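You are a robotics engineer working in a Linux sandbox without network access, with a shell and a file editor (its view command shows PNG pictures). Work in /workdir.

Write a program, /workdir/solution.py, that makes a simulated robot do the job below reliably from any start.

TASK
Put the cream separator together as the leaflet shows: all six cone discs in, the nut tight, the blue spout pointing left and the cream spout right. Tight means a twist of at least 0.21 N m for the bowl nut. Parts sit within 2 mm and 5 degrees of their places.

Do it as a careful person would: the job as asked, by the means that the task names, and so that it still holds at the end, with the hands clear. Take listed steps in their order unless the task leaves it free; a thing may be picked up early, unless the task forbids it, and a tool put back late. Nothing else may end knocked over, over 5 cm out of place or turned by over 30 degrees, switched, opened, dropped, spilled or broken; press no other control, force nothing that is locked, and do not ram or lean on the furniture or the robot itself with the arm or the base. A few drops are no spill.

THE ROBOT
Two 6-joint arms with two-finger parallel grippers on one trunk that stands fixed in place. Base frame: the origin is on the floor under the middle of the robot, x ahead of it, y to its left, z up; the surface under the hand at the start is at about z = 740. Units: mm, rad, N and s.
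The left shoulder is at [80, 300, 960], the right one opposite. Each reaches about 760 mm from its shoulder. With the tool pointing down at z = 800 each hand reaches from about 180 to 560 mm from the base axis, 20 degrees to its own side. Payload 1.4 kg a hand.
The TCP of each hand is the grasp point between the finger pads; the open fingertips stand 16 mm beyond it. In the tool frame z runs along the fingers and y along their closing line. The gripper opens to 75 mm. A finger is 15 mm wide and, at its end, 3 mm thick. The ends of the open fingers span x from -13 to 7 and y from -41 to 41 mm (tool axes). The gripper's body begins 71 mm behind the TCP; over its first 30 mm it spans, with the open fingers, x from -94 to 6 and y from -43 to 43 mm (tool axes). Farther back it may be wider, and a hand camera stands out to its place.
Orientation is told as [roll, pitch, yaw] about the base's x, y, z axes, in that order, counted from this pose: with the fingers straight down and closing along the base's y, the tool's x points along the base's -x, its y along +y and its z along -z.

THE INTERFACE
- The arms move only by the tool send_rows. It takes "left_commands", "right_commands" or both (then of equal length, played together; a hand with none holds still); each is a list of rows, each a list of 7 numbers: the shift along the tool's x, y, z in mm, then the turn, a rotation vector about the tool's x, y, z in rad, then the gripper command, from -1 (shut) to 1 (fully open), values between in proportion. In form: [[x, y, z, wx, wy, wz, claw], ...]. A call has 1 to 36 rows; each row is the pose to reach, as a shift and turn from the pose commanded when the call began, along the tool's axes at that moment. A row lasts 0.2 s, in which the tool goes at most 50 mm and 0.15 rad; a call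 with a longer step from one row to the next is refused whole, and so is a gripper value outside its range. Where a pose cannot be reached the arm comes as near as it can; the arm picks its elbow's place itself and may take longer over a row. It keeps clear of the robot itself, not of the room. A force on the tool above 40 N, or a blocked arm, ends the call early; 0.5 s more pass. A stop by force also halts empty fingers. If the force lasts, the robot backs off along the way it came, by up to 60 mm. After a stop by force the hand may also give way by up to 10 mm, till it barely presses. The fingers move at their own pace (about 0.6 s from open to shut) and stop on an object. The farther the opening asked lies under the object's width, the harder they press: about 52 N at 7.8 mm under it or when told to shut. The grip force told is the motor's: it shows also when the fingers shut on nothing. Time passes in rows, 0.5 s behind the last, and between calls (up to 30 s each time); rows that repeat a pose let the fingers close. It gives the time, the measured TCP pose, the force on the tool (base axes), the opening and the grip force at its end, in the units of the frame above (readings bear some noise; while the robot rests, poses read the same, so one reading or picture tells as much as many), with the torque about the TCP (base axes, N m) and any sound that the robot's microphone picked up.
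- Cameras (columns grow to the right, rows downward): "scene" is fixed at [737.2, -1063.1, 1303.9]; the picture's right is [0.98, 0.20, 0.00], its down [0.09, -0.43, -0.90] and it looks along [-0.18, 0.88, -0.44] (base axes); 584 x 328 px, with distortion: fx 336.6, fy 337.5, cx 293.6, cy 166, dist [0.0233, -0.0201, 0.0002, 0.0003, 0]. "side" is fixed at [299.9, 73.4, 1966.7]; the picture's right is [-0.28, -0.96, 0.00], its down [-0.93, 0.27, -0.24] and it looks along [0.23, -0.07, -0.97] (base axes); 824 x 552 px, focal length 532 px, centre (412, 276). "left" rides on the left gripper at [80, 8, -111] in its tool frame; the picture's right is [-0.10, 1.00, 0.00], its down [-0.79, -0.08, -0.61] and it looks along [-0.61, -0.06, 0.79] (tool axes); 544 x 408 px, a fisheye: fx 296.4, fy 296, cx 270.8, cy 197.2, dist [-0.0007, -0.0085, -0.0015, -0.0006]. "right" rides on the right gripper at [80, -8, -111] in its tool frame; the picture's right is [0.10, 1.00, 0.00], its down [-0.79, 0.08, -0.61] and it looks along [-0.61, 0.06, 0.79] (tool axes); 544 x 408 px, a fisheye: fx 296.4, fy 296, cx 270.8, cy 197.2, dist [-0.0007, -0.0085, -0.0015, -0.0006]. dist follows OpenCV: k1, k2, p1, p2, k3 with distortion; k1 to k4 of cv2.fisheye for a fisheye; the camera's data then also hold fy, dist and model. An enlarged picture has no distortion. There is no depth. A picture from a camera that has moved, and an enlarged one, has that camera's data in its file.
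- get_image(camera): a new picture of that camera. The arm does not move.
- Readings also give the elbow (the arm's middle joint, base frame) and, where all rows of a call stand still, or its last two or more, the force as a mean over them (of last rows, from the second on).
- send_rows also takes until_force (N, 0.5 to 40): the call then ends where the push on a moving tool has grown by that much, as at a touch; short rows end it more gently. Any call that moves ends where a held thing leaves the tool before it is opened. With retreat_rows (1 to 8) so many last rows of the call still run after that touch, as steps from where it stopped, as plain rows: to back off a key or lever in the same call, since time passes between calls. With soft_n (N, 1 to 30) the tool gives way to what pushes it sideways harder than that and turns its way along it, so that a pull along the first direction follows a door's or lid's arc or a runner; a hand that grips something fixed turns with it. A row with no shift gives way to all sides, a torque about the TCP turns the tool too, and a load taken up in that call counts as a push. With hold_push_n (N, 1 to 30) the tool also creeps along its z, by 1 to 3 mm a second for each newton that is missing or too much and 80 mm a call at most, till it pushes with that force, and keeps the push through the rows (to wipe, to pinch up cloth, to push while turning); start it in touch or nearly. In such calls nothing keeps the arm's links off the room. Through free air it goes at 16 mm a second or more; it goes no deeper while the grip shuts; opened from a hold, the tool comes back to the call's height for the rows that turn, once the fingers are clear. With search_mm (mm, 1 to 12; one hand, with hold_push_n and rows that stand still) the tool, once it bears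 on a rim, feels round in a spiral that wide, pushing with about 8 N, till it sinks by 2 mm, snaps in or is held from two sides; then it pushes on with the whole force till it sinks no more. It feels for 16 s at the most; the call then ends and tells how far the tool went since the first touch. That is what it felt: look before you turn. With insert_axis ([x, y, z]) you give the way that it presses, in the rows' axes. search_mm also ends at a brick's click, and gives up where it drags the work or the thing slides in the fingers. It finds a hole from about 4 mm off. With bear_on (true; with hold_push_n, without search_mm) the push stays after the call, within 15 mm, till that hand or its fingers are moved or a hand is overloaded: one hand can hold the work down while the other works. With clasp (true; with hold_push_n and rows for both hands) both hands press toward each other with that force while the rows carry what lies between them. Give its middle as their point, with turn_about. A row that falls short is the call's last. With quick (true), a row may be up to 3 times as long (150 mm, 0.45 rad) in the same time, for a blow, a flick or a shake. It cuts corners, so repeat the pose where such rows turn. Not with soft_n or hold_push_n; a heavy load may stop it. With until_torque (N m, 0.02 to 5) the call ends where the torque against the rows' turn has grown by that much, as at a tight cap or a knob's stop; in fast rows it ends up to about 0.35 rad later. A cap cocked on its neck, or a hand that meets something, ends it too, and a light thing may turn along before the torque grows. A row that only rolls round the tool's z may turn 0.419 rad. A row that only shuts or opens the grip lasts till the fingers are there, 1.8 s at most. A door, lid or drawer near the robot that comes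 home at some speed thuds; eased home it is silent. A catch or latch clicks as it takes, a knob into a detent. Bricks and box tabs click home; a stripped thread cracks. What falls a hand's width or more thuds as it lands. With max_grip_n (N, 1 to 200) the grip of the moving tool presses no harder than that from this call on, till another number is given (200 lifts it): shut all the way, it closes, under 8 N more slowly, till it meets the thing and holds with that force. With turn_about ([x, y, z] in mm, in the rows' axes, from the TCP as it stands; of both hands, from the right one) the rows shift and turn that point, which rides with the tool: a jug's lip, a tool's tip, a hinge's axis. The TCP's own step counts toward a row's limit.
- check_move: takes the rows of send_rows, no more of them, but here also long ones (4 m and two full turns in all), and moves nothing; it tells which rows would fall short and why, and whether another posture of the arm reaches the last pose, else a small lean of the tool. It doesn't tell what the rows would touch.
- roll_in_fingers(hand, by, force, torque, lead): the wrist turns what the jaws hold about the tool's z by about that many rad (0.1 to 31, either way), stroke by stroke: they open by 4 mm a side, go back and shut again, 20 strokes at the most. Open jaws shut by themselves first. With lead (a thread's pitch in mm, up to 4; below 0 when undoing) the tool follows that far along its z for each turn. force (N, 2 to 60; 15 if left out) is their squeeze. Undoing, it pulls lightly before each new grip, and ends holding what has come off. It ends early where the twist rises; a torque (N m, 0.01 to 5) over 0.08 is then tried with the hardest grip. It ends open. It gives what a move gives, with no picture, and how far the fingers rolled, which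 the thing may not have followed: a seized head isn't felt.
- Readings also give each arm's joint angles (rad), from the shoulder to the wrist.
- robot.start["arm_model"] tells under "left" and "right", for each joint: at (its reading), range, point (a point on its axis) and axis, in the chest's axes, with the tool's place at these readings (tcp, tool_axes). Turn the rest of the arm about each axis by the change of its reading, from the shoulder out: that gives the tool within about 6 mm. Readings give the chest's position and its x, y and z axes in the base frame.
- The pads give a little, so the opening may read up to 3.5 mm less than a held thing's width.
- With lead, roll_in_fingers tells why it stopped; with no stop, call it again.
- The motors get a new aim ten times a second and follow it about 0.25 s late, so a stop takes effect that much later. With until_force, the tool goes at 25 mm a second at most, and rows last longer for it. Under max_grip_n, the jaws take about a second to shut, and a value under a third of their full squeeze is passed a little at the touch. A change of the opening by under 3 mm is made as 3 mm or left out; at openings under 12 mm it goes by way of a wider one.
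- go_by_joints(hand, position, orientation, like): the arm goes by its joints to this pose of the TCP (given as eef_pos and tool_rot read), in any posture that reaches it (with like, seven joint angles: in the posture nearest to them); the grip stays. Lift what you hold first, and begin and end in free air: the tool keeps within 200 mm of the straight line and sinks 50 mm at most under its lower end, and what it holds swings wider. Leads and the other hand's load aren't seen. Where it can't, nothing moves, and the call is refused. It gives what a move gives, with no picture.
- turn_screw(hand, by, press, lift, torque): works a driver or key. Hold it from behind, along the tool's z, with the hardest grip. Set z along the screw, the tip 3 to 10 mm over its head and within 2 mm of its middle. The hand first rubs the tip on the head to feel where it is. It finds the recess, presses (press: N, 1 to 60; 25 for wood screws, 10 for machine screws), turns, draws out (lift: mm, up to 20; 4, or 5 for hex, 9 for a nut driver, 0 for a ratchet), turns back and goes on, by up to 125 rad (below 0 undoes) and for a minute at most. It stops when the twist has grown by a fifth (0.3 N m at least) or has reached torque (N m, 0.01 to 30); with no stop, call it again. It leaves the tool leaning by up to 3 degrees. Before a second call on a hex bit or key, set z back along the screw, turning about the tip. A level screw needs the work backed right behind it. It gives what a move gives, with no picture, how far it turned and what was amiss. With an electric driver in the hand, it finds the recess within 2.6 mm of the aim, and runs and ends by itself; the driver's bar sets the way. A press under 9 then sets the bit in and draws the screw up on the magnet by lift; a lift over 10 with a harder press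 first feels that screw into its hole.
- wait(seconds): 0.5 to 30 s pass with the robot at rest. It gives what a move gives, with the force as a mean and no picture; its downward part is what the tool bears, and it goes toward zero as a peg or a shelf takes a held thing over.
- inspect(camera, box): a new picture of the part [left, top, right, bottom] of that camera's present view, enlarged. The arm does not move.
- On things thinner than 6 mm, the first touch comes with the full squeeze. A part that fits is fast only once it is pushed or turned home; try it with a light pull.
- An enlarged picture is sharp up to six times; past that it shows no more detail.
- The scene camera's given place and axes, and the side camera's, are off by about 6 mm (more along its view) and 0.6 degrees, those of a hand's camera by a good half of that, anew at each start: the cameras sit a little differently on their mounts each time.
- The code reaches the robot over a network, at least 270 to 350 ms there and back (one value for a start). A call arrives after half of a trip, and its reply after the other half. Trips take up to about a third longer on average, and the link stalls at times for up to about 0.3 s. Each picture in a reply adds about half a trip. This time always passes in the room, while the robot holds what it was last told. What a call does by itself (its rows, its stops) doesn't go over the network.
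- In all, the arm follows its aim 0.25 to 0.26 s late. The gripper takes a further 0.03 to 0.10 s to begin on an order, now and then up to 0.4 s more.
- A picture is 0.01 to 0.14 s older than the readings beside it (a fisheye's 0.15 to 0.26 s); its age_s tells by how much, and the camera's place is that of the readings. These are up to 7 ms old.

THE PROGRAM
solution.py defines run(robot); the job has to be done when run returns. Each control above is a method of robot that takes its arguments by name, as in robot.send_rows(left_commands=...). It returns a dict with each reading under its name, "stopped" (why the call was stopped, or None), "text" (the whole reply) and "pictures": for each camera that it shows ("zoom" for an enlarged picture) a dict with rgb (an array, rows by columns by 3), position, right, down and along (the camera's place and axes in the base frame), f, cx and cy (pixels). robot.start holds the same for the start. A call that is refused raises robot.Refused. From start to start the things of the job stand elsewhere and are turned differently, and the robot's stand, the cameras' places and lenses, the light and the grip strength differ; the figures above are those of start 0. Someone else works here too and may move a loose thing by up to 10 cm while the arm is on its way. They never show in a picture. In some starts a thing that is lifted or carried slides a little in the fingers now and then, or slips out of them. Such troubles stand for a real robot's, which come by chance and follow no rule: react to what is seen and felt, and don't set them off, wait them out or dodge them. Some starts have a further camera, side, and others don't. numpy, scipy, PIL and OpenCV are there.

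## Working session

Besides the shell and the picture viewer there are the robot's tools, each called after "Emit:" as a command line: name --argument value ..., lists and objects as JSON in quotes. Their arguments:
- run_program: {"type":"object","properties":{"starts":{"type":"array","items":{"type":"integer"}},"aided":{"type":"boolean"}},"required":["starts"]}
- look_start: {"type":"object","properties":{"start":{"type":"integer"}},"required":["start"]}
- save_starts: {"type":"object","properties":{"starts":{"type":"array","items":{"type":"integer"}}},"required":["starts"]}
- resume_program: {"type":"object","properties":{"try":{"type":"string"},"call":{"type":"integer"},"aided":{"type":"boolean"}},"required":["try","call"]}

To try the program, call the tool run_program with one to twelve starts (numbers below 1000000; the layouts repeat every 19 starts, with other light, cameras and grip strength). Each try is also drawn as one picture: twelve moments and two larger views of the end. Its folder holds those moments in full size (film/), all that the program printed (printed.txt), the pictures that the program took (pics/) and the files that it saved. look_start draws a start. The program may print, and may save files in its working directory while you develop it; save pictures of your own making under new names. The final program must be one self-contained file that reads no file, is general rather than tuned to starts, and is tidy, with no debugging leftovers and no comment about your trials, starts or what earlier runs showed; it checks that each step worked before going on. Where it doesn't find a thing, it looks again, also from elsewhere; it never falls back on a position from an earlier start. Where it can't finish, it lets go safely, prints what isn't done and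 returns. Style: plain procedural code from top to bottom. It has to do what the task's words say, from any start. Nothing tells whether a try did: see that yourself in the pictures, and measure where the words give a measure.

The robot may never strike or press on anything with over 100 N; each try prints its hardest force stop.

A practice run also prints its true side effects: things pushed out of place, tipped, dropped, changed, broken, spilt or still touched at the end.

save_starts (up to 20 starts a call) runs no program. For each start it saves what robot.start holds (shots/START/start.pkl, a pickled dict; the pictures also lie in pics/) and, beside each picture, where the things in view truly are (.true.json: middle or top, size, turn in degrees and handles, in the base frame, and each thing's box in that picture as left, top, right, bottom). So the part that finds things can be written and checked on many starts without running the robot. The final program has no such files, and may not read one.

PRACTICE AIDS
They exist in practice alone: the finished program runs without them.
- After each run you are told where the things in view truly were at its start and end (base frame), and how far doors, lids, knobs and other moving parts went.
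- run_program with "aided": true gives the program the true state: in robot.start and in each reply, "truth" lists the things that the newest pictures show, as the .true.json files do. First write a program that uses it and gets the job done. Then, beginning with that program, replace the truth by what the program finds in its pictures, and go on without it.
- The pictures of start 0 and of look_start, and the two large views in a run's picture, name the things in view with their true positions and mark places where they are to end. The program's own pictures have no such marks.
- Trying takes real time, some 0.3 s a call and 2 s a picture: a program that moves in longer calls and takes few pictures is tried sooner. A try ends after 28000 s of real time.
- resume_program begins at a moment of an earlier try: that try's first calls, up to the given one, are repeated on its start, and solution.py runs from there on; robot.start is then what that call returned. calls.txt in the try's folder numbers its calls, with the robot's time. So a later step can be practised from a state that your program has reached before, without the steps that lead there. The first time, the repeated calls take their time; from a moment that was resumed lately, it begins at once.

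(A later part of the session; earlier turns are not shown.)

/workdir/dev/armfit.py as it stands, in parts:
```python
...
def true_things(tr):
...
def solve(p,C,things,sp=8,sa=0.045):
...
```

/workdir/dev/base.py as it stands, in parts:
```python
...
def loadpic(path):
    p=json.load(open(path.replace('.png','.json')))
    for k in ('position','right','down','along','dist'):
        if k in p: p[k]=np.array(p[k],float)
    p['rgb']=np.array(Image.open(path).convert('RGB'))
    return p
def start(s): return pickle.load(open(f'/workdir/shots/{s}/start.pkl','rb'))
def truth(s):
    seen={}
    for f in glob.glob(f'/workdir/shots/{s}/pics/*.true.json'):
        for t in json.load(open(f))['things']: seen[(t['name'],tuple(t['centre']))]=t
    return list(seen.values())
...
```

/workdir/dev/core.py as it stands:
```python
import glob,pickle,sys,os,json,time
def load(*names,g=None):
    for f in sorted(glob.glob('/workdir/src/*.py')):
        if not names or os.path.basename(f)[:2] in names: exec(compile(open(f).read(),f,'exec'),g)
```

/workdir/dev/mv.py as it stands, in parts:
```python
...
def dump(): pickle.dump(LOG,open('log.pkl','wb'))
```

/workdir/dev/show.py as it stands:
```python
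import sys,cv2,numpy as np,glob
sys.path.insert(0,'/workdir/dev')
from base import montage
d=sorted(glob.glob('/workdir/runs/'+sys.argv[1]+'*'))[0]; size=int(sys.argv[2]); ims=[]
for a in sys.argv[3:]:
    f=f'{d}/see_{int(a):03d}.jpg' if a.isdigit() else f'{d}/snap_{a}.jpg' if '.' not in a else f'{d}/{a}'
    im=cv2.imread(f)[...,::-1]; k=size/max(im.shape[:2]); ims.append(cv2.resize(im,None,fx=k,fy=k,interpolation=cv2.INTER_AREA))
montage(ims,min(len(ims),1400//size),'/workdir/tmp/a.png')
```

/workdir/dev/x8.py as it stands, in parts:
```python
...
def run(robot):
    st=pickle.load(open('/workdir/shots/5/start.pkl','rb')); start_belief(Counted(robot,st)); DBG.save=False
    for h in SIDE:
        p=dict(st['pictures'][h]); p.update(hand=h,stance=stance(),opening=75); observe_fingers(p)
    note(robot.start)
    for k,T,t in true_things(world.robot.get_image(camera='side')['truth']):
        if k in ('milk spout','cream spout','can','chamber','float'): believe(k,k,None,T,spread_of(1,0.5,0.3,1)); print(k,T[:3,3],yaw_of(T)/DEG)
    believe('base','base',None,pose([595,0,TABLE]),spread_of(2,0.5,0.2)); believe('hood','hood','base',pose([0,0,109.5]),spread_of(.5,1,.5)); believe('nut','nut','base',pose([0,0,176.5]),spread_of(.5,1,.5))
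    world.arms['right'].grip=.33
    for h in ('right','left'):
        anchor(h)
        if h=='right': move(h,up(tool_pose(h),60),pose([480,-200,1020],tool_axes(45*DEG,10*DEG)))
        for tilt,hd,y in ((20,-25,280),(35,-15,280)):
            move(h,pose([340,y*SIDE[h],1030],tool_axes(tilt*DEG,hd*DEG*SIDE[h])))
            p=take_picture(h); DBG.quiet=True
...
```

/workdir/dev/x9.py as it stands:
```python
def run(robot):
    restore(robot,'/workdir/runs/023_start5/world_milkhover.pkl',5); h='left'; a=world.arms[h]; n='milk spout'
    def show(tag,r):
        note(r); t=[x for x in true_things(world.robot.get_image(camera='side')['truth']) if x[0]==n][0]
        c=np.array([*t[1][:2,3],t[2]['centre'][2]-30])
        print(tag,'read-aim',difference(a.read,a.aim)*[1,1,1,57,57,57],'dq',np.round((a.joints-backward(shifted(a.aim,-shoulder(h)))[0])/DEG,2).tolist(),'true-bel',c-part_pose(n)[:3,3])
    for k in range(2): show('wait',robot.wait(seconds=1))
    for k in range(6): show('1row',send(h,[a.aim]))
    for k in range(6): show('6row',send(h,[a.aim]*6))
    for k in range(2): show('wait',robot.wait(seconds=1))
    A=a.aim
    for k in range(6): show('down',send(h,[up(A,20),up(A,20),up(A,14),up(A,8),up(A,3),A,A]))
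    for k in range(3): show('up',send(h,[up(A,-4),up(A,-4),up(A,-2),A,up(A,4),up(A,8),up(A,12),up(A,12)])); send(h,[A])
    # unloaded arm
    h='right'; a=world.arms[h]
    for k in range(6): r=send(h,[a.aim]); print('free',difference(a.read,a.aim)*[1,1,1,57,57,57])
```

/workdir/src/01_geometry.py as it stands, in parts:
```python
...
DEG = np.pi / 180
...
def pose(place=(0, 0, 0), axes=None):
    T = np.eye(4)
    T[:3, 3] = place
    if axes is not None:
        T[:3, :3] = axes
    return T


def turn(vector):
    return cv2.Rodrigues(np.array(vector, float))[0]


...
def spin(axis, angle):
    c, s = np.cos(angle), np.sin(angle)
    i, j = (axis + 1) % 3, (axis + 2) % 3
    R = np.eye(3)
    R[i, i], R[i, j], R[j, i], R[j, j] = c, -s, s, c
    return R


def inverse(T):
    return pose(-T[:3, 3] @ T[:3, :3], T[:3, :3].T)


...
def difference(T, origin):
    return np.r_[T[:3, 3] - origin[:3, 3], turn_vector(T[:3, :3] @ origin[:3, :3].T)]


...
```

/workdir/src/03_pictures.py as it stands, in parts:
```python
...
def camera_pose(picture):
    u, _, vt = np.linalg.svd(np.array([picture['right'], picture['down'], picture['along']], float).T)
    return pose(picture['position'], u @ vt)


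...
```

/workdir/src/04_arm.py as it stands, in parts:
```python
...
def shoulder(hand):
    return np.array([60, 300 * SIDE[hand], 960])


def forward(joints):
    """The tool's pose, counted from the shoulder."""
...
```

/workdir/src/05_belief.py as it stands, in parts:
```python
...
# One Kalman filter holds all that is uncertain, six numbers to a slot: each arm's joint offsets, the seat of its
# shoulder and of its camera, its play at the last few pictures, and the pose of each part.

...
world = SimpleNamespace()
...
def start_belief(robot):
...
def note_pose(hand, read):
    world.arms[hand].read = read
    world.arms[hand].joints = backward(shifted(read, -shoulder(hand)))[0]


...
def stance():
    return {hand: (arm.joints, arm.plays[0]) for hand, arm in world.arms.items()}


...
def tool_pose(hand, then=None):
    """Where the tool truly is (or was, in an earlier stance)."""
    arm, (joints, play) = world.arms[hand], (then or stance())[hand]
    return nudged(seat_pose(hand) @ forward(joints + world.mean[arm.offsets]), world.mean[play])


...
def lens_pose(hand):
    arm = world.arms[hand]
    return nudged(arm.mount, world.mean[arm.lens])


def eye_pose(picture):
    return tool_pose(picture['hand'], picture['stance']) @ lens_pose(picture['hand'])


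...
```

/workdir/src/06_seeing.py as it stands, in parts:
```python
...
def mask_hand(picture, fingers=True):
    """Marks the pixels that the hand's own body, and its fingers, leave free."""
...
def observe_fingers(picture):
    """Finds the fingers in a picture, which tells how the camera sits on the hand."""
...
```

View /workdir/tmp/a.png

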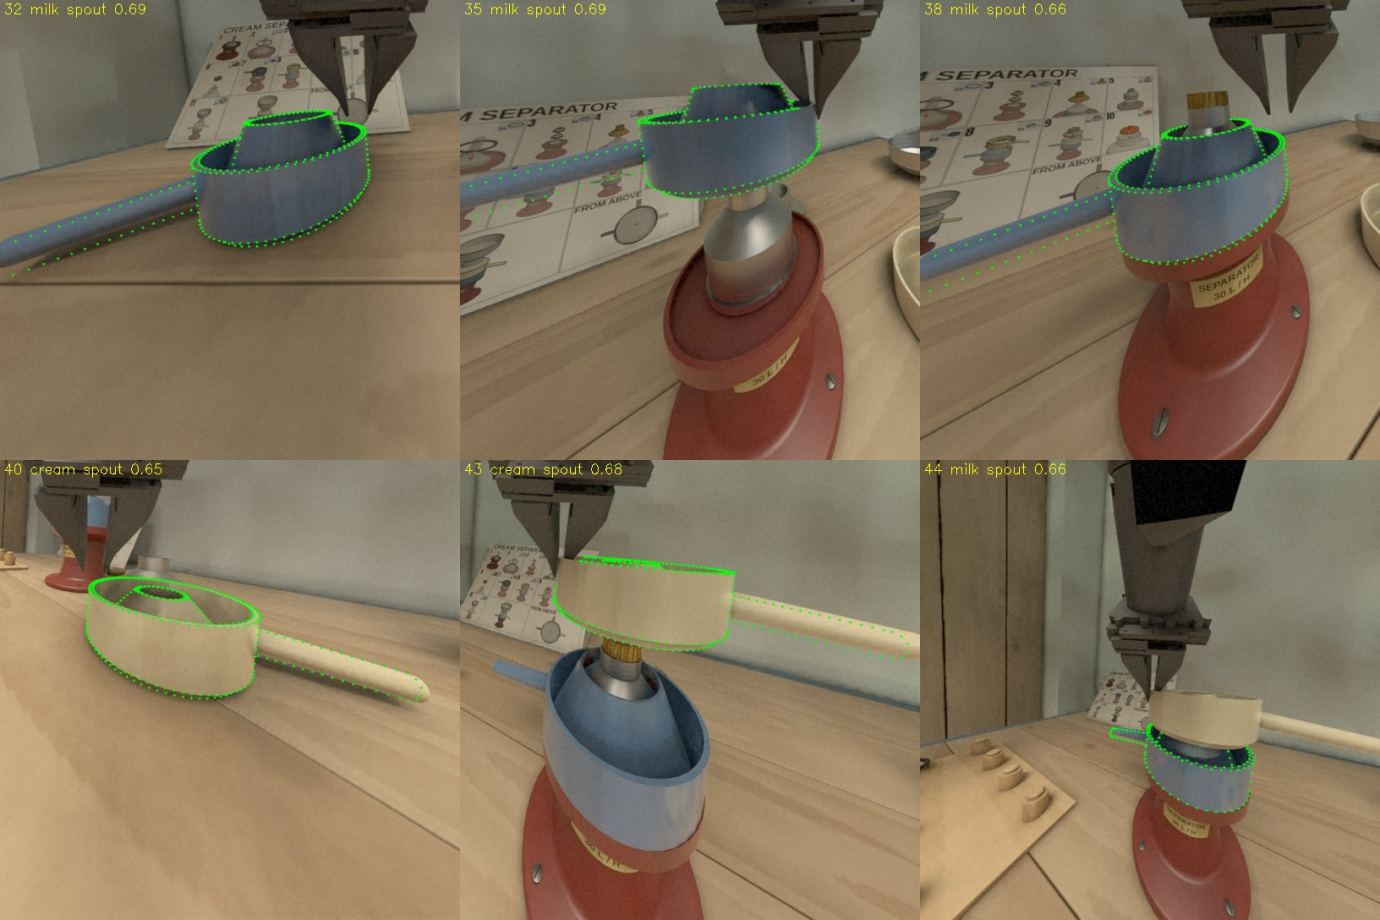

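```bash
cd /workdir/dev && ls ../runs/023_start5/pics | grep png | tr '\n' ' '; cat > off1.py <<'EOF'
from armfit import *
load('04','05','06',g=globals())
def report(*a): pass
from base import loadpic
np.set_printoptions(suppress=True,precision=1,linewidth=160)
T5=true_things(truth(5))+[['base',pose([595,0,740])]]; st=pickle.load(open('/workdir/shots/5/start.pkl','rb')); start_belief(SimpleNamespace(start=st)); h='left'
p=dict(st['pictures'][h]); p.update(hand=h,stance=stance(),opening=75); observe_fingers(p); M=lens_pose(h); M0=world.arms[h].mount
world.mean[world.arms[h].offsets][3]=6.3*DEG
order=[i for i,t in enumerate(T5) if t[0]=='disc']; out=[]
def do(f,things,op):
    p=loadpic(f); note_pose(h,camera_pose(p)@inverse(M0)); p.update(hand=h,stance=stance(),opening=op); mask_hand(p)
    sc,C,H,k=solve(p,eye_pose(p),things,sp=5,sa=0.02); Tr=C@inverse(M); j=world.arms[h].joints
    print(f[-14:],'%.2f'%sc,k,j/DEG,difference(Tr,tool_pose(h))*[1,1,1,57,57,57],np.sqrt(np.diag(np.linalg.inv(H)))*[1,1,1,57,57,57]); out.append((j,Tr))
gone=[]
for n,g in (('000',None),('003',None),('006',None),('017',None),('043',None),('070',2),('096',1),('120',0),('147',5)):
    if g is not None: gone.append(order[g])
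    do(f'/workdir/runs/019_start5/pics/{n}_left.png',[t for i,t in enumerate(T5) if i not in gone],18 if n=='017' else 75)
rest=[t for t in T5 if t[0] in ('cream spout','can','chamber','float','base')]+[['hood',pose([595,0,849.5])]]; milk=[t for t in T5 if t[0]=='milk spout']
fs=sorted(glob.glob('/workdir/runs/023_start5/pics/*_left.png')+glob.glob('/workdir/runs/023_start5/pics/*_zoom.png'))
for f in fs:
    p=json.load(open(f[:-3]+'json')); print(f[-14:],p['position'],p['f'])
pickle.dump(out,open('/workdir/tmp/o.pkl','wb'))
for a in sys.argv[1:]:
    n,m=a.split(':'); do([f for f in fs if f.split('/')[-1].startswith(n)][0],rest+(milk if m=='t' else [['milk spout',pose([595,1,840],spin(2,88*DEG))]] if m=='s' else [['milk spout',pose([589.1,.1,934.5],spin(2,87*DEG))]]),16)
EOF
python off1.py
```

```text
553_side.png 557_right.png 559_right.png 562_left.png 564_left.png 566_left.png 568_zoom.png 576_zoom.png 577_side.png 579_zoom.png 583_side.png 584_zoom.png 586_zoom.png 596_side.png 598_zoom.png 602_right.png 604_zoom.png 608_zoom.png 609_side.png 611_zoom.png 615_side.png 616_zoom.png 618_zoom.png 629_side.png 631_zoom.png s/000_left.png 0.35 1281 [ 0.2 26.8 93.6 59.5  0.3  0.3] [ 0.  -0.5  1.5 -0.5 -0.2  0.8] [0.3 0.3 0.3 0.  0.1 0. ]
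s/003_left.png 0.35 1357 [-2.7 -5.6 98.1 69.   7.5 20.8] [-2.6  0.9  1.6 -0.7  0.2  0.6] [0.6 0.5 0.6 0.  0.1 0. ]
s/006_left.png 0.33 1420 [ -2.4 -23.5 115.   48.2   6.7  11.4] [-3.6  0.2  1.1 -1.   0.2  0.1] [0.5 0.4 0.6 0.  0.1 0. ]
s/017_left.png 0.43 860 [ 13.6  18.4 130.1 -14.  -20.5 -22.4] [-0.  -3.6 -0.3 -1.4 -0.4 -0.2] [0.1 0.1 0.2 0.  0.1 0. ]
s/043_left.png 0.31 1609 [-16.5  11.7 143.3 -24.3  -1.5  -0.4] [-2.1 -0.6  0.5 -0.8  0.5 -0.2] [0.1 0.1 0.1 0.  0.  0. ]
s/070_left.png 0.30 1491 [ -3.3   7.2 148.1 -24.6  -2.6  -1.8] [-1.1 -1.9  0.3 -1.1  0.3 -0.1] [0.1 0.2 0.2 0.  0.  0. ]
s/096_left.png 0.31 1225 [ 12.4   8.6 146.6 -24.7   0.9   2.5] [ 0.  -2.3 -0.3 -1.4 -0.  -0.1] [0.1 0.2 0.2 0.  0.1 0. ]
s/120_left.png 0.30 1245 [ -1.3  22.4 126.6 -18.6   1.7   3.3] [-1.6 -2.3  0.8 -1.1  0.4  0.1] [0.1 0.2 0.1 0.  0.  0. ]
s/147_left.png 0.31 1002 [ 10.4  23.3 124.9 -17.9   2.6   4.9] [-0.1 -4.1  0.  -1.2 -0.   0. ] [0.1 0.2 0.2 0.  0.1 0.1]
s/562_left.png [241.4, 335.8, 1106.9] 296.4
s/564_left.png [210.7, 316.0, 1075.9] 296.4
s/566_left.png [562.7, 134.0, 827.6] 296.4
s/568_zoom.png [565.0, 131.3, 829.0] 199.5
s/576_zoom.png [562.4, 129.3, 846.7] 203.7
s/579_zoom.png [437.4, -1.9, 996.5] 197.2
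s/584_zoom.png [244.3, -705.3, 1703.4] 3095.4
s/586_zoom.png [436.6, 1.7, 947.0] 200.5
s/598_zoom.png [439.7, -1.6, 940.8] 200.5
s/604_zoom.png [384.9, -249.7, 819.5] 203.2
s/608_zoom.png [381.5, -249.9, 835.1] 205.0
s/611_zoom.png [444.1, 12.5, 1004.1] 200.0
s/616_zoom.png [244.3, -705.3, 1703.4] 3095.4
s/618_zoom.png [444.6, 13.7, 950.9] 126.8
s/631_zoom.png [446.0, 14.8, 968.6] 201.3
```

```bash
cd /workdir/dev && python off1.py 562:t 564:t 566:t 568:t 579:h 598:s | tail -6; cat > off3.py <<'EOF'
from core import *; load('01','04',g=globals())
from scipy.optimize import least_squares
np.set_printoptions(suppress=True,precision=1,linewidth=160)
D=pickle.load(open('/workdir/tmp/o.pkl','rb'))
home=D[0][0]
def model(x,j):
    L=turn([x[9]*DEG,x[10]*DEG,0]); S=pose(shoulder('left')+forward(home)[:3,3]+x[6:9],L)@pose(-forward(home+x[:6]*DEG)[:3,3])
    return S@forward(j+x[:6]*DEG)@pose(x[11:14])
def res(x): return np.array([difference(T,model(x,j))*[1,1,1,57,57,57] for j,T in D])
f=least_squares(lambda x:np.r_[(res(x)/[.7,.7,.7,.15,.15,.15]).ravel(),x/[3,3,3,3,3,3,1.5,1.5,1.5,1,1,1,1,1]],np.zeros(14)); print(f.x); print(res(f.x))
EOF
sed -i "s|^pickle.dump(out,open('/workdir/tmp/o.pkl','wb'))||" off1.py; echo "pickle.dump(out,open('/workdir/tmp/o.pkl','wb'))" >> off1.py; python off1.py 562:t 564:t 566:t 568:t 579:h 598:s >/dev/null; python off3.py
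```

```text
s/562_left.png 0.20 562 [-3.1 -5.1 97.8 69.   7.6 21.1] [ 2.   2.2  5.7 -0.8  1.2  0.4] [2.4 1.5 1.9 0.1 0.3 0.1]
s/564_left.png 0.30 896 [ -3.5 -25.1 116.   48.    5.8  10.1] [-5.9  2.2  3.1 -1.   0.3  0.3] [1.1 0.9 1.1 0.1 0.1 0.1]
s/566_left.png 0.32 914 [-17.7  63.1  57.4   7.1 -19.8 -16.2] [-6.8 -2.8 -2.5 -0.7  0.6 -0.2] [0.1 0.2 0.2 0.  0.1 0.1]
s/568_zoom.png 0.39 425 [-17.9  62.7  57.9   5.8 -20.5 -16.5] [-2.7 -0.5 -2.2 -0.9  0.4  3.6] [0.3 0.4 0.3 0.1 0.1 0.2]
s/579_zoom.png 0.22 703 [-38.7  42.6  56.7  26.5 -11.3  -9.2] [-4.2 -2.3  4.1 -0.5  0.1 -0.1] [0.2 0.3 0.2 0.  0.1 0.1]
s/598_zoom.png 0.35 705 [-38.5  42.6  69.6  12.3 -11.3  -9. ] [-5.2  1.3 -3.2  0.   0.9 -0.1] [0.1 0.3 0.1 0.  0.1 0.1]
[-0.2  1.5 -0.9  6.9  0.2 -0.8  0.1 -1.  -0.8 -0.4 -0.9  0.6  0.1 -3. ]
[[ 0.3  0.3 -0.8  0.  -0.5  0.1]
 [-0.9 -0.  -1.6  0.  -0.2  0. ]
 [-0.9 -0.6 -1.9 -0.  -0.2 -0.2]
 [-0.2 -0.5  1.1 -0.1 -0.3 -0.5]
 [-0.1  0.4 -0.2 -0.   0.  -0.5]
 [ 0.3 -0.3 -0.2 -0.1 -0.  -0.4]
 [ 0.9 -0.4  0.1  0.  -0.2 -0.4]
 [ 0.1 -0.7  0.9  0.   0.1 -0.1]
 [ 1.2 -2.   1.   0.2 -0.2 -0.2]
 [ 3.7  1.2  2.5 -0.1  0.8 -0.1]
 [-3.1  1.4  0.1 -0.  -0.2 -0.1]
 [-2.8 -0.5 -1.6  0.1  0.4 -0.4]
 [ 1.3  1.9 -1.2 -0.1  0.2  3.5]
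 [ 0.8 -1.9  4.5 -0.2 -0.3 -0.3]
 [-0.5  1.7 -2.8  0.4  0.6 -0.2]]
```

```bash
cd /workdir/dev && cat >> off1.py <<'EOF'
f=lambda n:[f for f in fs if f.split('/')[-1].startswith(n)][0]
B=[['base',pose([595,0,740])],['hood',pose([595,0,849.5])]]
print('--'); do(f('579'),B,4.3); do(f('579'),[['milk spout',pose([589.1+2.3,.1-.6,931.9],spin(2,87*DEG))]],4.3); do(f('586'),B[:1],4.3); do(f('598'),B[:1],16); do(f('598'),[['milk spout',pose([595,1,840],spin(2,88*DEG))]],16)
EOF
python off1.py | tail -6; python show.py 023 600 34 36
```

```text
--
s/579_zoom.png 0.34 333 [-38.7  42.6  56.7  26.5 -11.3  -9.2] [-4.1 -1.7  4.3 -0.8  0.1  0.1] [ 10.4 220.    0.4   0.1   0.2  79.9]
s/579_zoom.png 0.33 285 [-38.7  42.6  56.7  26.5 -11.3  -9.2] [-5.8  0.6 -2.6 -0.6  1.3  0.1] [0.2 1.6 0.3 0.1 0.1 0.6]
s/586_zoom.png 0.28 409 [-38.4  42.3  68.5  15.2 -11.   -8.9] [-7.  -1.6 -2.9 -0.1  0.8  0.5] [  8.5 138.9   0.2   0.1   0.1  49.2]
s/598_zoom.png 0.17 396 [-38.5  42.6  69.6  12.3 -11.3  -9. ] [-5.1  1.2 -3.1  0.   1.   0.2] [ 21.9 335.    0.3   0.1   0.1 122.8]
s/598_zoom.png 0.38 415 [-38.5  42.6  69.6  12.3 -11.3  -9. ] [-1.3 -0.3 -2.8 -0.4  0.7  4. ] [0.2 0.5 0.3 0.1 0.1 0.2]
```

View /workdir/tmp/a.png

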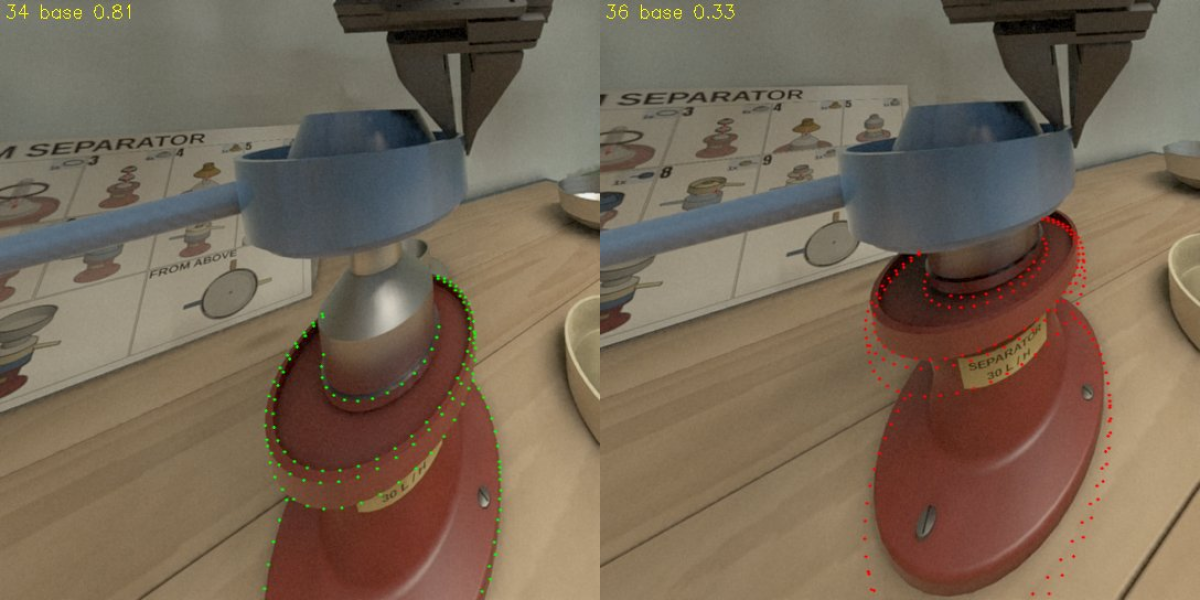

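```bash
cd /workdir && python - <<'EOF'
import pickle,numpy as np
np.set_printoptions(suppress=True,precision=2,linewidth=170)
for r in pickle.load(open('runs/023_start5/log.pkl','rb')):
    if r[6]=='milk spout': print(r[4]*57.296,(r[4]-r[1])*57.3,r[2]*57.3,r[3])
EOF
cat runs/023_start5/pics/579_zoom.json; sed -n 512,518p runs/023_start5/calls.txt
```

```text
[-18.15  61.52  55.98  10.03 -20.5  -16.73] [ 0.04  0.11  0.04  1.02 -0.01 -0.04] [-0.05 -0.86 -0.6   0.19 -0.4   0.12] [-1. -1. -1.  1. -1. -1.]
[-38.67  42.78  56.23  26.6  -11.38  -9.16] [ 0.15  1.29 -1.46  1.26  0.3  -0.33] [ 0.07 -0.72 -0.04 -0.65 -0.14  0.32] [ 1. -1.  1. -1.  1.  1.]
[-38.47  42.09  55.97  27.79 -10.97  -8.87] [ 0.02 -0.34  0.29  0.24  0.19 -0.05] [ 0.1  -1.19 -0.26 -0.4  -0.12  0.45] [ 1. -1. -1.  1.  1.  1.]
[-38.54  42.34  55.44  27.86 -11.06  -8.86] [-0.05 -0.1  -0.24  0.31  0.1  -0.04] [-0.06 -0.58 -0.15 -0.93 -0.53  0.5 ] [-1.  1. -1. -1. -1.  1.]
[-38.56  42.33  56.56  27.19 -11.25  -8.94] [-0.07 -0.11  0.88 -0.36 -0.09 -0.12] [ 0.07 -0.67  0.21 -0.93 -0.37  0.48] [ 1.  1.  1. -1. -1.  1.]
[-38.47  42.35  68.57  15.01 -11.1   -8.79] [-0.1  -0.11  0.42 -0.02 -0.04 -0.05] [ 0.08 -0.41  0.09 -1.01 -0.16  0.54] [ 1.  1.  1. -1.  1.  1.]
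[-38.41  44.7   74.61   5.74 -11.13  -8.73] [-0.03 -0.63 -0.23  0.02 -0.14  0.09] [ 0.09 -0.49  0.01 -1.01 -0.22  0.54] [ 1.  1.  1. -1.  1.  1.]
[-38.41  44.72  74.39   6.2  -10.93  -8.95] [-0.02 -0.09  0.49 -0.98  0.08 -0.12] [ 0.03 -0.06  0.24 -0.39  0.1  -0.01] [0. 0. 0. 0. 0. 0.]
[-38.28  44.74  74.54   5.5  -10.97  -8.73] [ 0.09 -0.58 -0.29 -0.22  0.02  0.09] [ 0.07 -0.54  0.09 -0.91 -0.49  0.52] [ 1.  1.  1. -1. -1.  1.]
[-38.53  44.97  74.07   6.26 -11.29  -8.92] [-0.14  0.2   0.23 -1.   -0.29 -0.09] [ 0.    0.31  0.38 -0.27  0.13 -0.15] [0. 0. 0. 0. 0. 0.]
[-38.41  44.88  74.47   5.32 -11.36  -8.64] [-0.03 -0.44 -0.37 -0.4  -0.37  0.17] [ 0.04 -0.34 -0.06 -0.82 -0.16  0.46] [ 1.  1.  1. -1.  1.  1.]
[-38.44  44.87  74.32   5.99 -10.96  -9.17] [-0.05  0.09  0.48 -1.27  0.05 -0.34] [ 0.02  0.57  0.67 -0.05  0.52 -0.42] [0. 0. 0. 0. 0. 0.]
[-38.36  44.58  75.03   4.91 -11.21  -8.84] [ 0.01 -0.75  0.2  -0.81 -0.22 -0.03] [ 0.07 -0.36 -0.03 -0.92 -0.42  0.58] [ 1.  1.  1. -1. -1.  1.]
{"position": [437.4, -1.9, 996.5], "right": [0.4603, 0.8856, 0.0634], "down": [-0.0699, -0.0352, 0.997], "along": [0.885, -0.4632, 0.0456], "f": 197.2, "cx": 120.8, "cy": 422.7, "age_s": 0.224}512 1070.9 s send_rows
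513 1071.3 s inspect
514 1072.0 s get_image
515 1077.0 s send_rows
516 1077.4 s inspect
517 1079.6 s send_rows
518 1081.5 s send_rows
```

```bash
cd /workdir && ls && wc -l src/* dev/*.py && cat src/01_geometry.py src/02_shapes.py
```

```text
dev
pics
runs
shots
solution.py
src
start0
tmp
    77 src/01_geometry.py
   119 src/02_shapes.py
   148 src/03_pictures.py
    38 src/04_arm.py
   132 src/05_belief.py
   139 src/06_seeing.py
    90 src/07_moving.py
    64 dev/armfit.py
    36 dev/armreg.py
    49 dev/armreg2.py
    56 dev/base.py
    13 dev/calib.py
     4 dev/core.py
    65 dev/dbg.py
    47 dev/fing.py
    23 dev/fr.py
    33 dev/kin.py
    14 dev/lag.py
    18 dev/lag2.py
    89 dev/match.py
    31 dev/meas1.py
    16 dev/meas2.py
    26 dev/meas3.py
    21 dev/mv.py
    28 dev/off1.py
    14 dev/off2.py
    10 dev/off3.py
    98 dev/shape.py
     8 dev/show.py
    29 dev/t1.py
    29 dev/t2.py
    32 dev/t3.py
    13 dev/top.py
    52 dev/x0.py
     8 dev/x1.py
    21 dev/x2.py
    22 dev/x3.py
    14 dev/x4.py
    20 dev/x5.py
    22 dev/x6.py
    19 dev/x7.py
    33 dev/x8.py
    16 dev/x9.py
  1836 total
"""Puts the cream separator together. Units: mm, rad, N. Poses are 4 x 4 matrices."""
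from types import SimpleNamespace

import cv2
import numpy as np
from scipy.spatial.transform import Rotation

TABLE = 740.0
SIDE = {'left': 1.0, 'right': -1.0}
DOWN = np.diag([-1.0, 1.0, -1.0])
DEG = np.pi / 180


# ---------------------------------------------------------------- poses

def pose(place=(0, 0, 0), axes=None):
    T = np.eye(4)
    T[:3, 3] = place
    if axes is not None:
        T[:3, :3] = axes
    return T


def turn(vector):
    return cv2.Rodrigues(np.array(vector, float))[0]


def turn_vector(axes):
    return Rotation.from_matrix(axes).as_rotvec()


def spin(axis, angle):
    c, s = np.cos(angle), np.sin(angle)
    i, j = (axis + 1) % 3, (axis + 2) % 3
    R = np.eye(3)
    R[i, i], R[i, j], R[j, i], R[j, j] = c, -s, s, c
    return R


def inverse(T):
    return pose(-T[:3, 3] @ T[:3, :3], T[:3, :3].T)


def carry_points(T, points):
    return np.asarray(points, float) @ T[:3, :3].T + T[:3, 3]


def shifted(T, shift):
    return pose(T[:3, 3] + shift, T[:3, :3])


def nudged(T, change):
    """T shifted by change[:3] and turned about its own origin by change[3:], in the outer frame's axes."""
    return pose(T[:3, 3] + change[:3], turn(change[3:]) @ T[:3, :3])


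def difference(T, origin):
    return np.r_[T[:3, 3] - origin[:3, 3], turn_vector(T[:3, :3] @ origin[:3, :3].T)]


def wrap(angle):
    return (angle + np.pi) % (2 * np.pi) - np.pi


def yaw_of(T):
    return np.arctan2(T[1, 0], T[0, 0])


def lean_of(T):
    return np.arccos(np.clip(T[2, 2], -1, 1))


def tool_axes(tilt, heading):
    """Fingers tilted from straight down toward the heading, closing along a level line."""
    return spin(2, heading) @ spin(1, -tilt) @ DOWN


# ---------------------------------------------------------------- shapes of the parts
# Every part is a turned shape: (radius, height, edge weight) round its section, anticlockwise.

SECTION = {
    'base': [(0, 0, 0), (72, 0, .6), (72, 8, .6), (50, 16, 0), (43, 35, 0), (42, 94, 0), (61.5, 94, 1), (61.5, 106, 1),
             (58.5, 106, .7), (58.5, 100, 0), (37, 100, 0), (37, 108, 1), (31, 108, .5), (31, 110.5, .7), (16, 128, .7),
             (8.85, 128, .5), (8.85, 186, .5), (7.35, 189, 1), (0, 189, 0)],
    'ring': [(31.6, 0, 1), (36, 0, 1), (36, 4, 1), (31.6, 4, 1)],
    'disc': [(28, 0, 0), (30, 0, 1), (30, 1.45, 1), (16, 18.1, 1), (9.5, 18.1, 1), (9.5, 16.5, 0), (15, 16.5, 0)],
    'necked disc': [(28, 0, 0), (30, 0, 1), (30, 1.45, 1), (16, 18.1, 1), (12.5, 18.1, .5), (12.5, 36.2, 1),
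                    (9.5, 36.2, 1), (9.5, 16.5, 0), (15, 16.5, 0)],
    'hood': [(32, 0, 0), (35, 0, 1), (35, 30, 1), (16.5, 52, 1), (16.5, 67, 1), (9.45, 67, 1), (9.45, 50, 0),
             (32, 28, 0)],
    'nut': [(9.3, 0, 0), (15.1, 0, 1), (15.1, 12, 1), (9.3, 12, 1)],
    'milk spout': [(48, 0, 0), (57, 0, .5), (57, 6, 0), (61.5, 6, 1), (61.5, 42, 1), (58.45, 42, 1), (58.45, 9, 0),
                   (50.3, 8.6, .3), (33, 60, 1), (30.85, 60, 1)],
    'cream spout': [(49, 0, 0), (57, 0, .5), (57, 6, 0), (61.5, 6, 1), (61.5, 42, 1), (58.45, 42, 1), (58.45, 9.5, 0),
                    (51, 9.5, .3), (21, 42, 1), (18.76, 42, 1)],
    'chamber': [(0, 0, 0), (56.6, 0, .5), (56.6, 6, 0), (61.5, 6, 1), (61.5, 9, 1), (36, 26, 1), (36, 56, 1),
                (33, 56, 1), (33, 26, .5), (0, 26, 0)],
    'float': [(0, 0, 0), (29, 0, 1), (29, 8, 1), (6, 10.7, .5), (6, 25, 1), (0, 25, 0)],
    'can': [(0, 0, 0), (31, 0, .3), (31, 15, 0), (84.5, 42, 1), (88, 86, 1), (84.5, 86, 1), (79.4, 42.5, .3),
            (25, 17, 0), (0, 17, 0)],
    'tube': [(0, 0, 0), (9, 0, .3), (7.5, 74, 1), (0, 74, 0)],
}
SECTION = {kind: np.array(rows, float) for kind, rows in SECTION.items()}
TUBE = pose((61.5, 0, 17), spin(1, np.pi / 2 + 0.108))
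RADIUS = {kind: rows[:, 0].max() for kind, rows in SECTION.items()}
HEIGHT = {kind: rows[:, 1].max() for kind, rows in SECTION.items()}

# A finger's outline as the hand's camera sees it, in tool axes, y counted outward from its pad.
FINGER_INNER = np.array([(6.7, 0, 14.6), (-4.6, 0, 14.9), (-19.5, 0, -2.8), (-32.2, 0, -24)])
FINGER_OUTER = np.array([(6.4, 2.7, 15), (6.4, 7.55, -11.9), (6.6, 16, -32.6), (6.5, 23, -48.9), (10.1, 22.7, -58.9)])


def solids(kind, T):
    """The turned shapes that make up a part, each with its pose."""
    return [(kind, T), ('tube', T @ TUBE)] if kind.endswith('spout') else [(kind, T)]


def hidden(points, eye, section):
    """Which points a turned shape hides from the eye (all in the shape's frame)."""
    sight = eye - points
    r0, z0 = section[:, 0:1], section[:, 1:2]
    r1, z1 = np.roll(r0, -1), np.roll(z0, -1)
    z1 = np.where(np.abs(z1 - z0) < 0.02, z0 + 0.02, z1)
    slope = (r1 - r0) / (z1 - z0)
    u, v = r0 + slope * (points[:, 2] - z0), slope * sight[:, 2]
    a = (sight[:, :2] ** 2).sum(1) - v * v
    b = (points[:, :2] * sight[:, :2]).sum(1) - u * v
    c = (points[:, :2] ** 2).sum(1) - u * u
    covered = np.zeros(len(points), bool)
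    with np.errstate(all='ignore'):
        root = np.sqrt(b * b - a * c)
        for s in ((-b - root) / a, (-b + root) / a):
            z = points[:, 2] + s * sight[:, 2]
            covered |= ((s > 0) & (s < 1) & ((z - z0) * (z - z1) < 0)).any(0)
    return covered


def turned_edges(kind, eye, step):
    """The edges of a turned shape that show from the eye: points, directions and weights in its frame."""
    section = SECTION[kind]
    corner, weight = section[:, :2], section[:, 2]
    run = np.roll(corner, -1, 0) - corner
    length = np.linalg.norm(run, axis=1)
    normal = np.c_[run[:, 1], -run[:, 0]] / length[:, None]
    rows = []
    for i in np.flatnonzero(weight):
        count = max(12, int(2 * np.pi * corner[i, 0] / step))
        angle = np.arange(count) * 2 * np.pi / count
        toward = np.c_[eye[0] * np.cos(angle) + eye[1] * np.sin(angle), np.full(count, eye[2])] - corner[i]
        crease = (toward @ normal[i] > 0) & (toward @ normal[i - 1] > 0)
        strength = weight[i] * np.where(crease, 0.05 if kind == 'ring' else 0.6, 1)
        rows.append(np.c_[angle, strength, np.tile(np.r_[corner[i], normal[i] + normal[i - 1], 0, 0, 1], (count, 1))])
        if normal[i, 0] < 0.2 or length[i] < 2 or not weight[(i + 1) % len(weight)]:
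            continue
        graze = (normal[i] @ corner[i] - normal[i, 1] * eye[2]) / (normal[i, 0] * np.hypot(*eye[:2]) + 1e-9)
        if abs(graze) < 0.98:
            count = max(1, int(length[i] / step))
            along = corner[i] + (np.arange(count)[:, None] + 0.5) / count * run[i]
            for sign in (-1, 1):
                angle = np.arctan2(eye[1], eye[0]) + sign * np.arccos(graze)
                rows.append(np.c_[np.tile([angle, 1], (count, 1)), along,
                                  np.tile(np.r_[normal[i], run[i] / length[i], 0], (count, 1))])
    angle, strength, r, z, out_r, out_z, run_r, run_z, around = np.vstack(rows).T
    c, s = np.cos(angle), np.sin(angle)
    points = np.c_[r * c, r * s, z]
    shown = ~hidden(points + 0.1 * np.c_[out_r * c, out_r * s, out_z], eye, section)
    return points[shown], np.c_[run_r * c - around * s, run_r * s + around * c, run_z][shown], strength[shown]


def part_edges(kind, T, eye, step, blockers=()):
    """The edges of a part that show from the eye, past its own solids and the blockers, in the part's frame."""
    found = []
    for shape, local in solids(kind, np.eye(4)):
        points, directions, weights = turned_edges(shape, carry_points(inverse(T @ local), eye), step)
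        world = carry_points(T @ local, points)
        shown = np.ones(len(points), bool)
        for other, place in [s for s in solids(kind, T) if s[0] != shape] + list(blockers):
            back = inverse(place)
            shown &= ~hidden(carry_points(back, world + 0.002 * (eye - world)), carry_points(back, eye), SECTION[other])
        found.append((carry_points(local, points[shown]), directions[shown] @ local[:3, :3].T, weights[shown]))
    return [np.concatenate(column) for column in zip(*found)]


def finger_edges(opening):
    points, directions = [], []
    tip = FINGER_OUTER[0] * [1, 0, 1] + [[0, 0.5, 0], [0, 2, 0]]
    for line, counts in ((FINGER_INNER, (3, 10, 5)), (FINGER_OUTER, (10, 6, 3, 3)), (tip, (4,))):
        for a, b, count in zip(line, line[1:], counts):
            along = a + (np.arange(count)[:, None] + 0.5) / count * (b - a) + [0, opening / 2, 0]
            for sign in (1, -1):
                points.append(along * [1, sign, 1])
                directions.append(np.tile((b - a) / np.linalg.norm(b - a) * [1, sign, 1], (count, 1)))
    points = np.vstack(points)
    return points, np.vstack(directions), np.ones(len(points))
```

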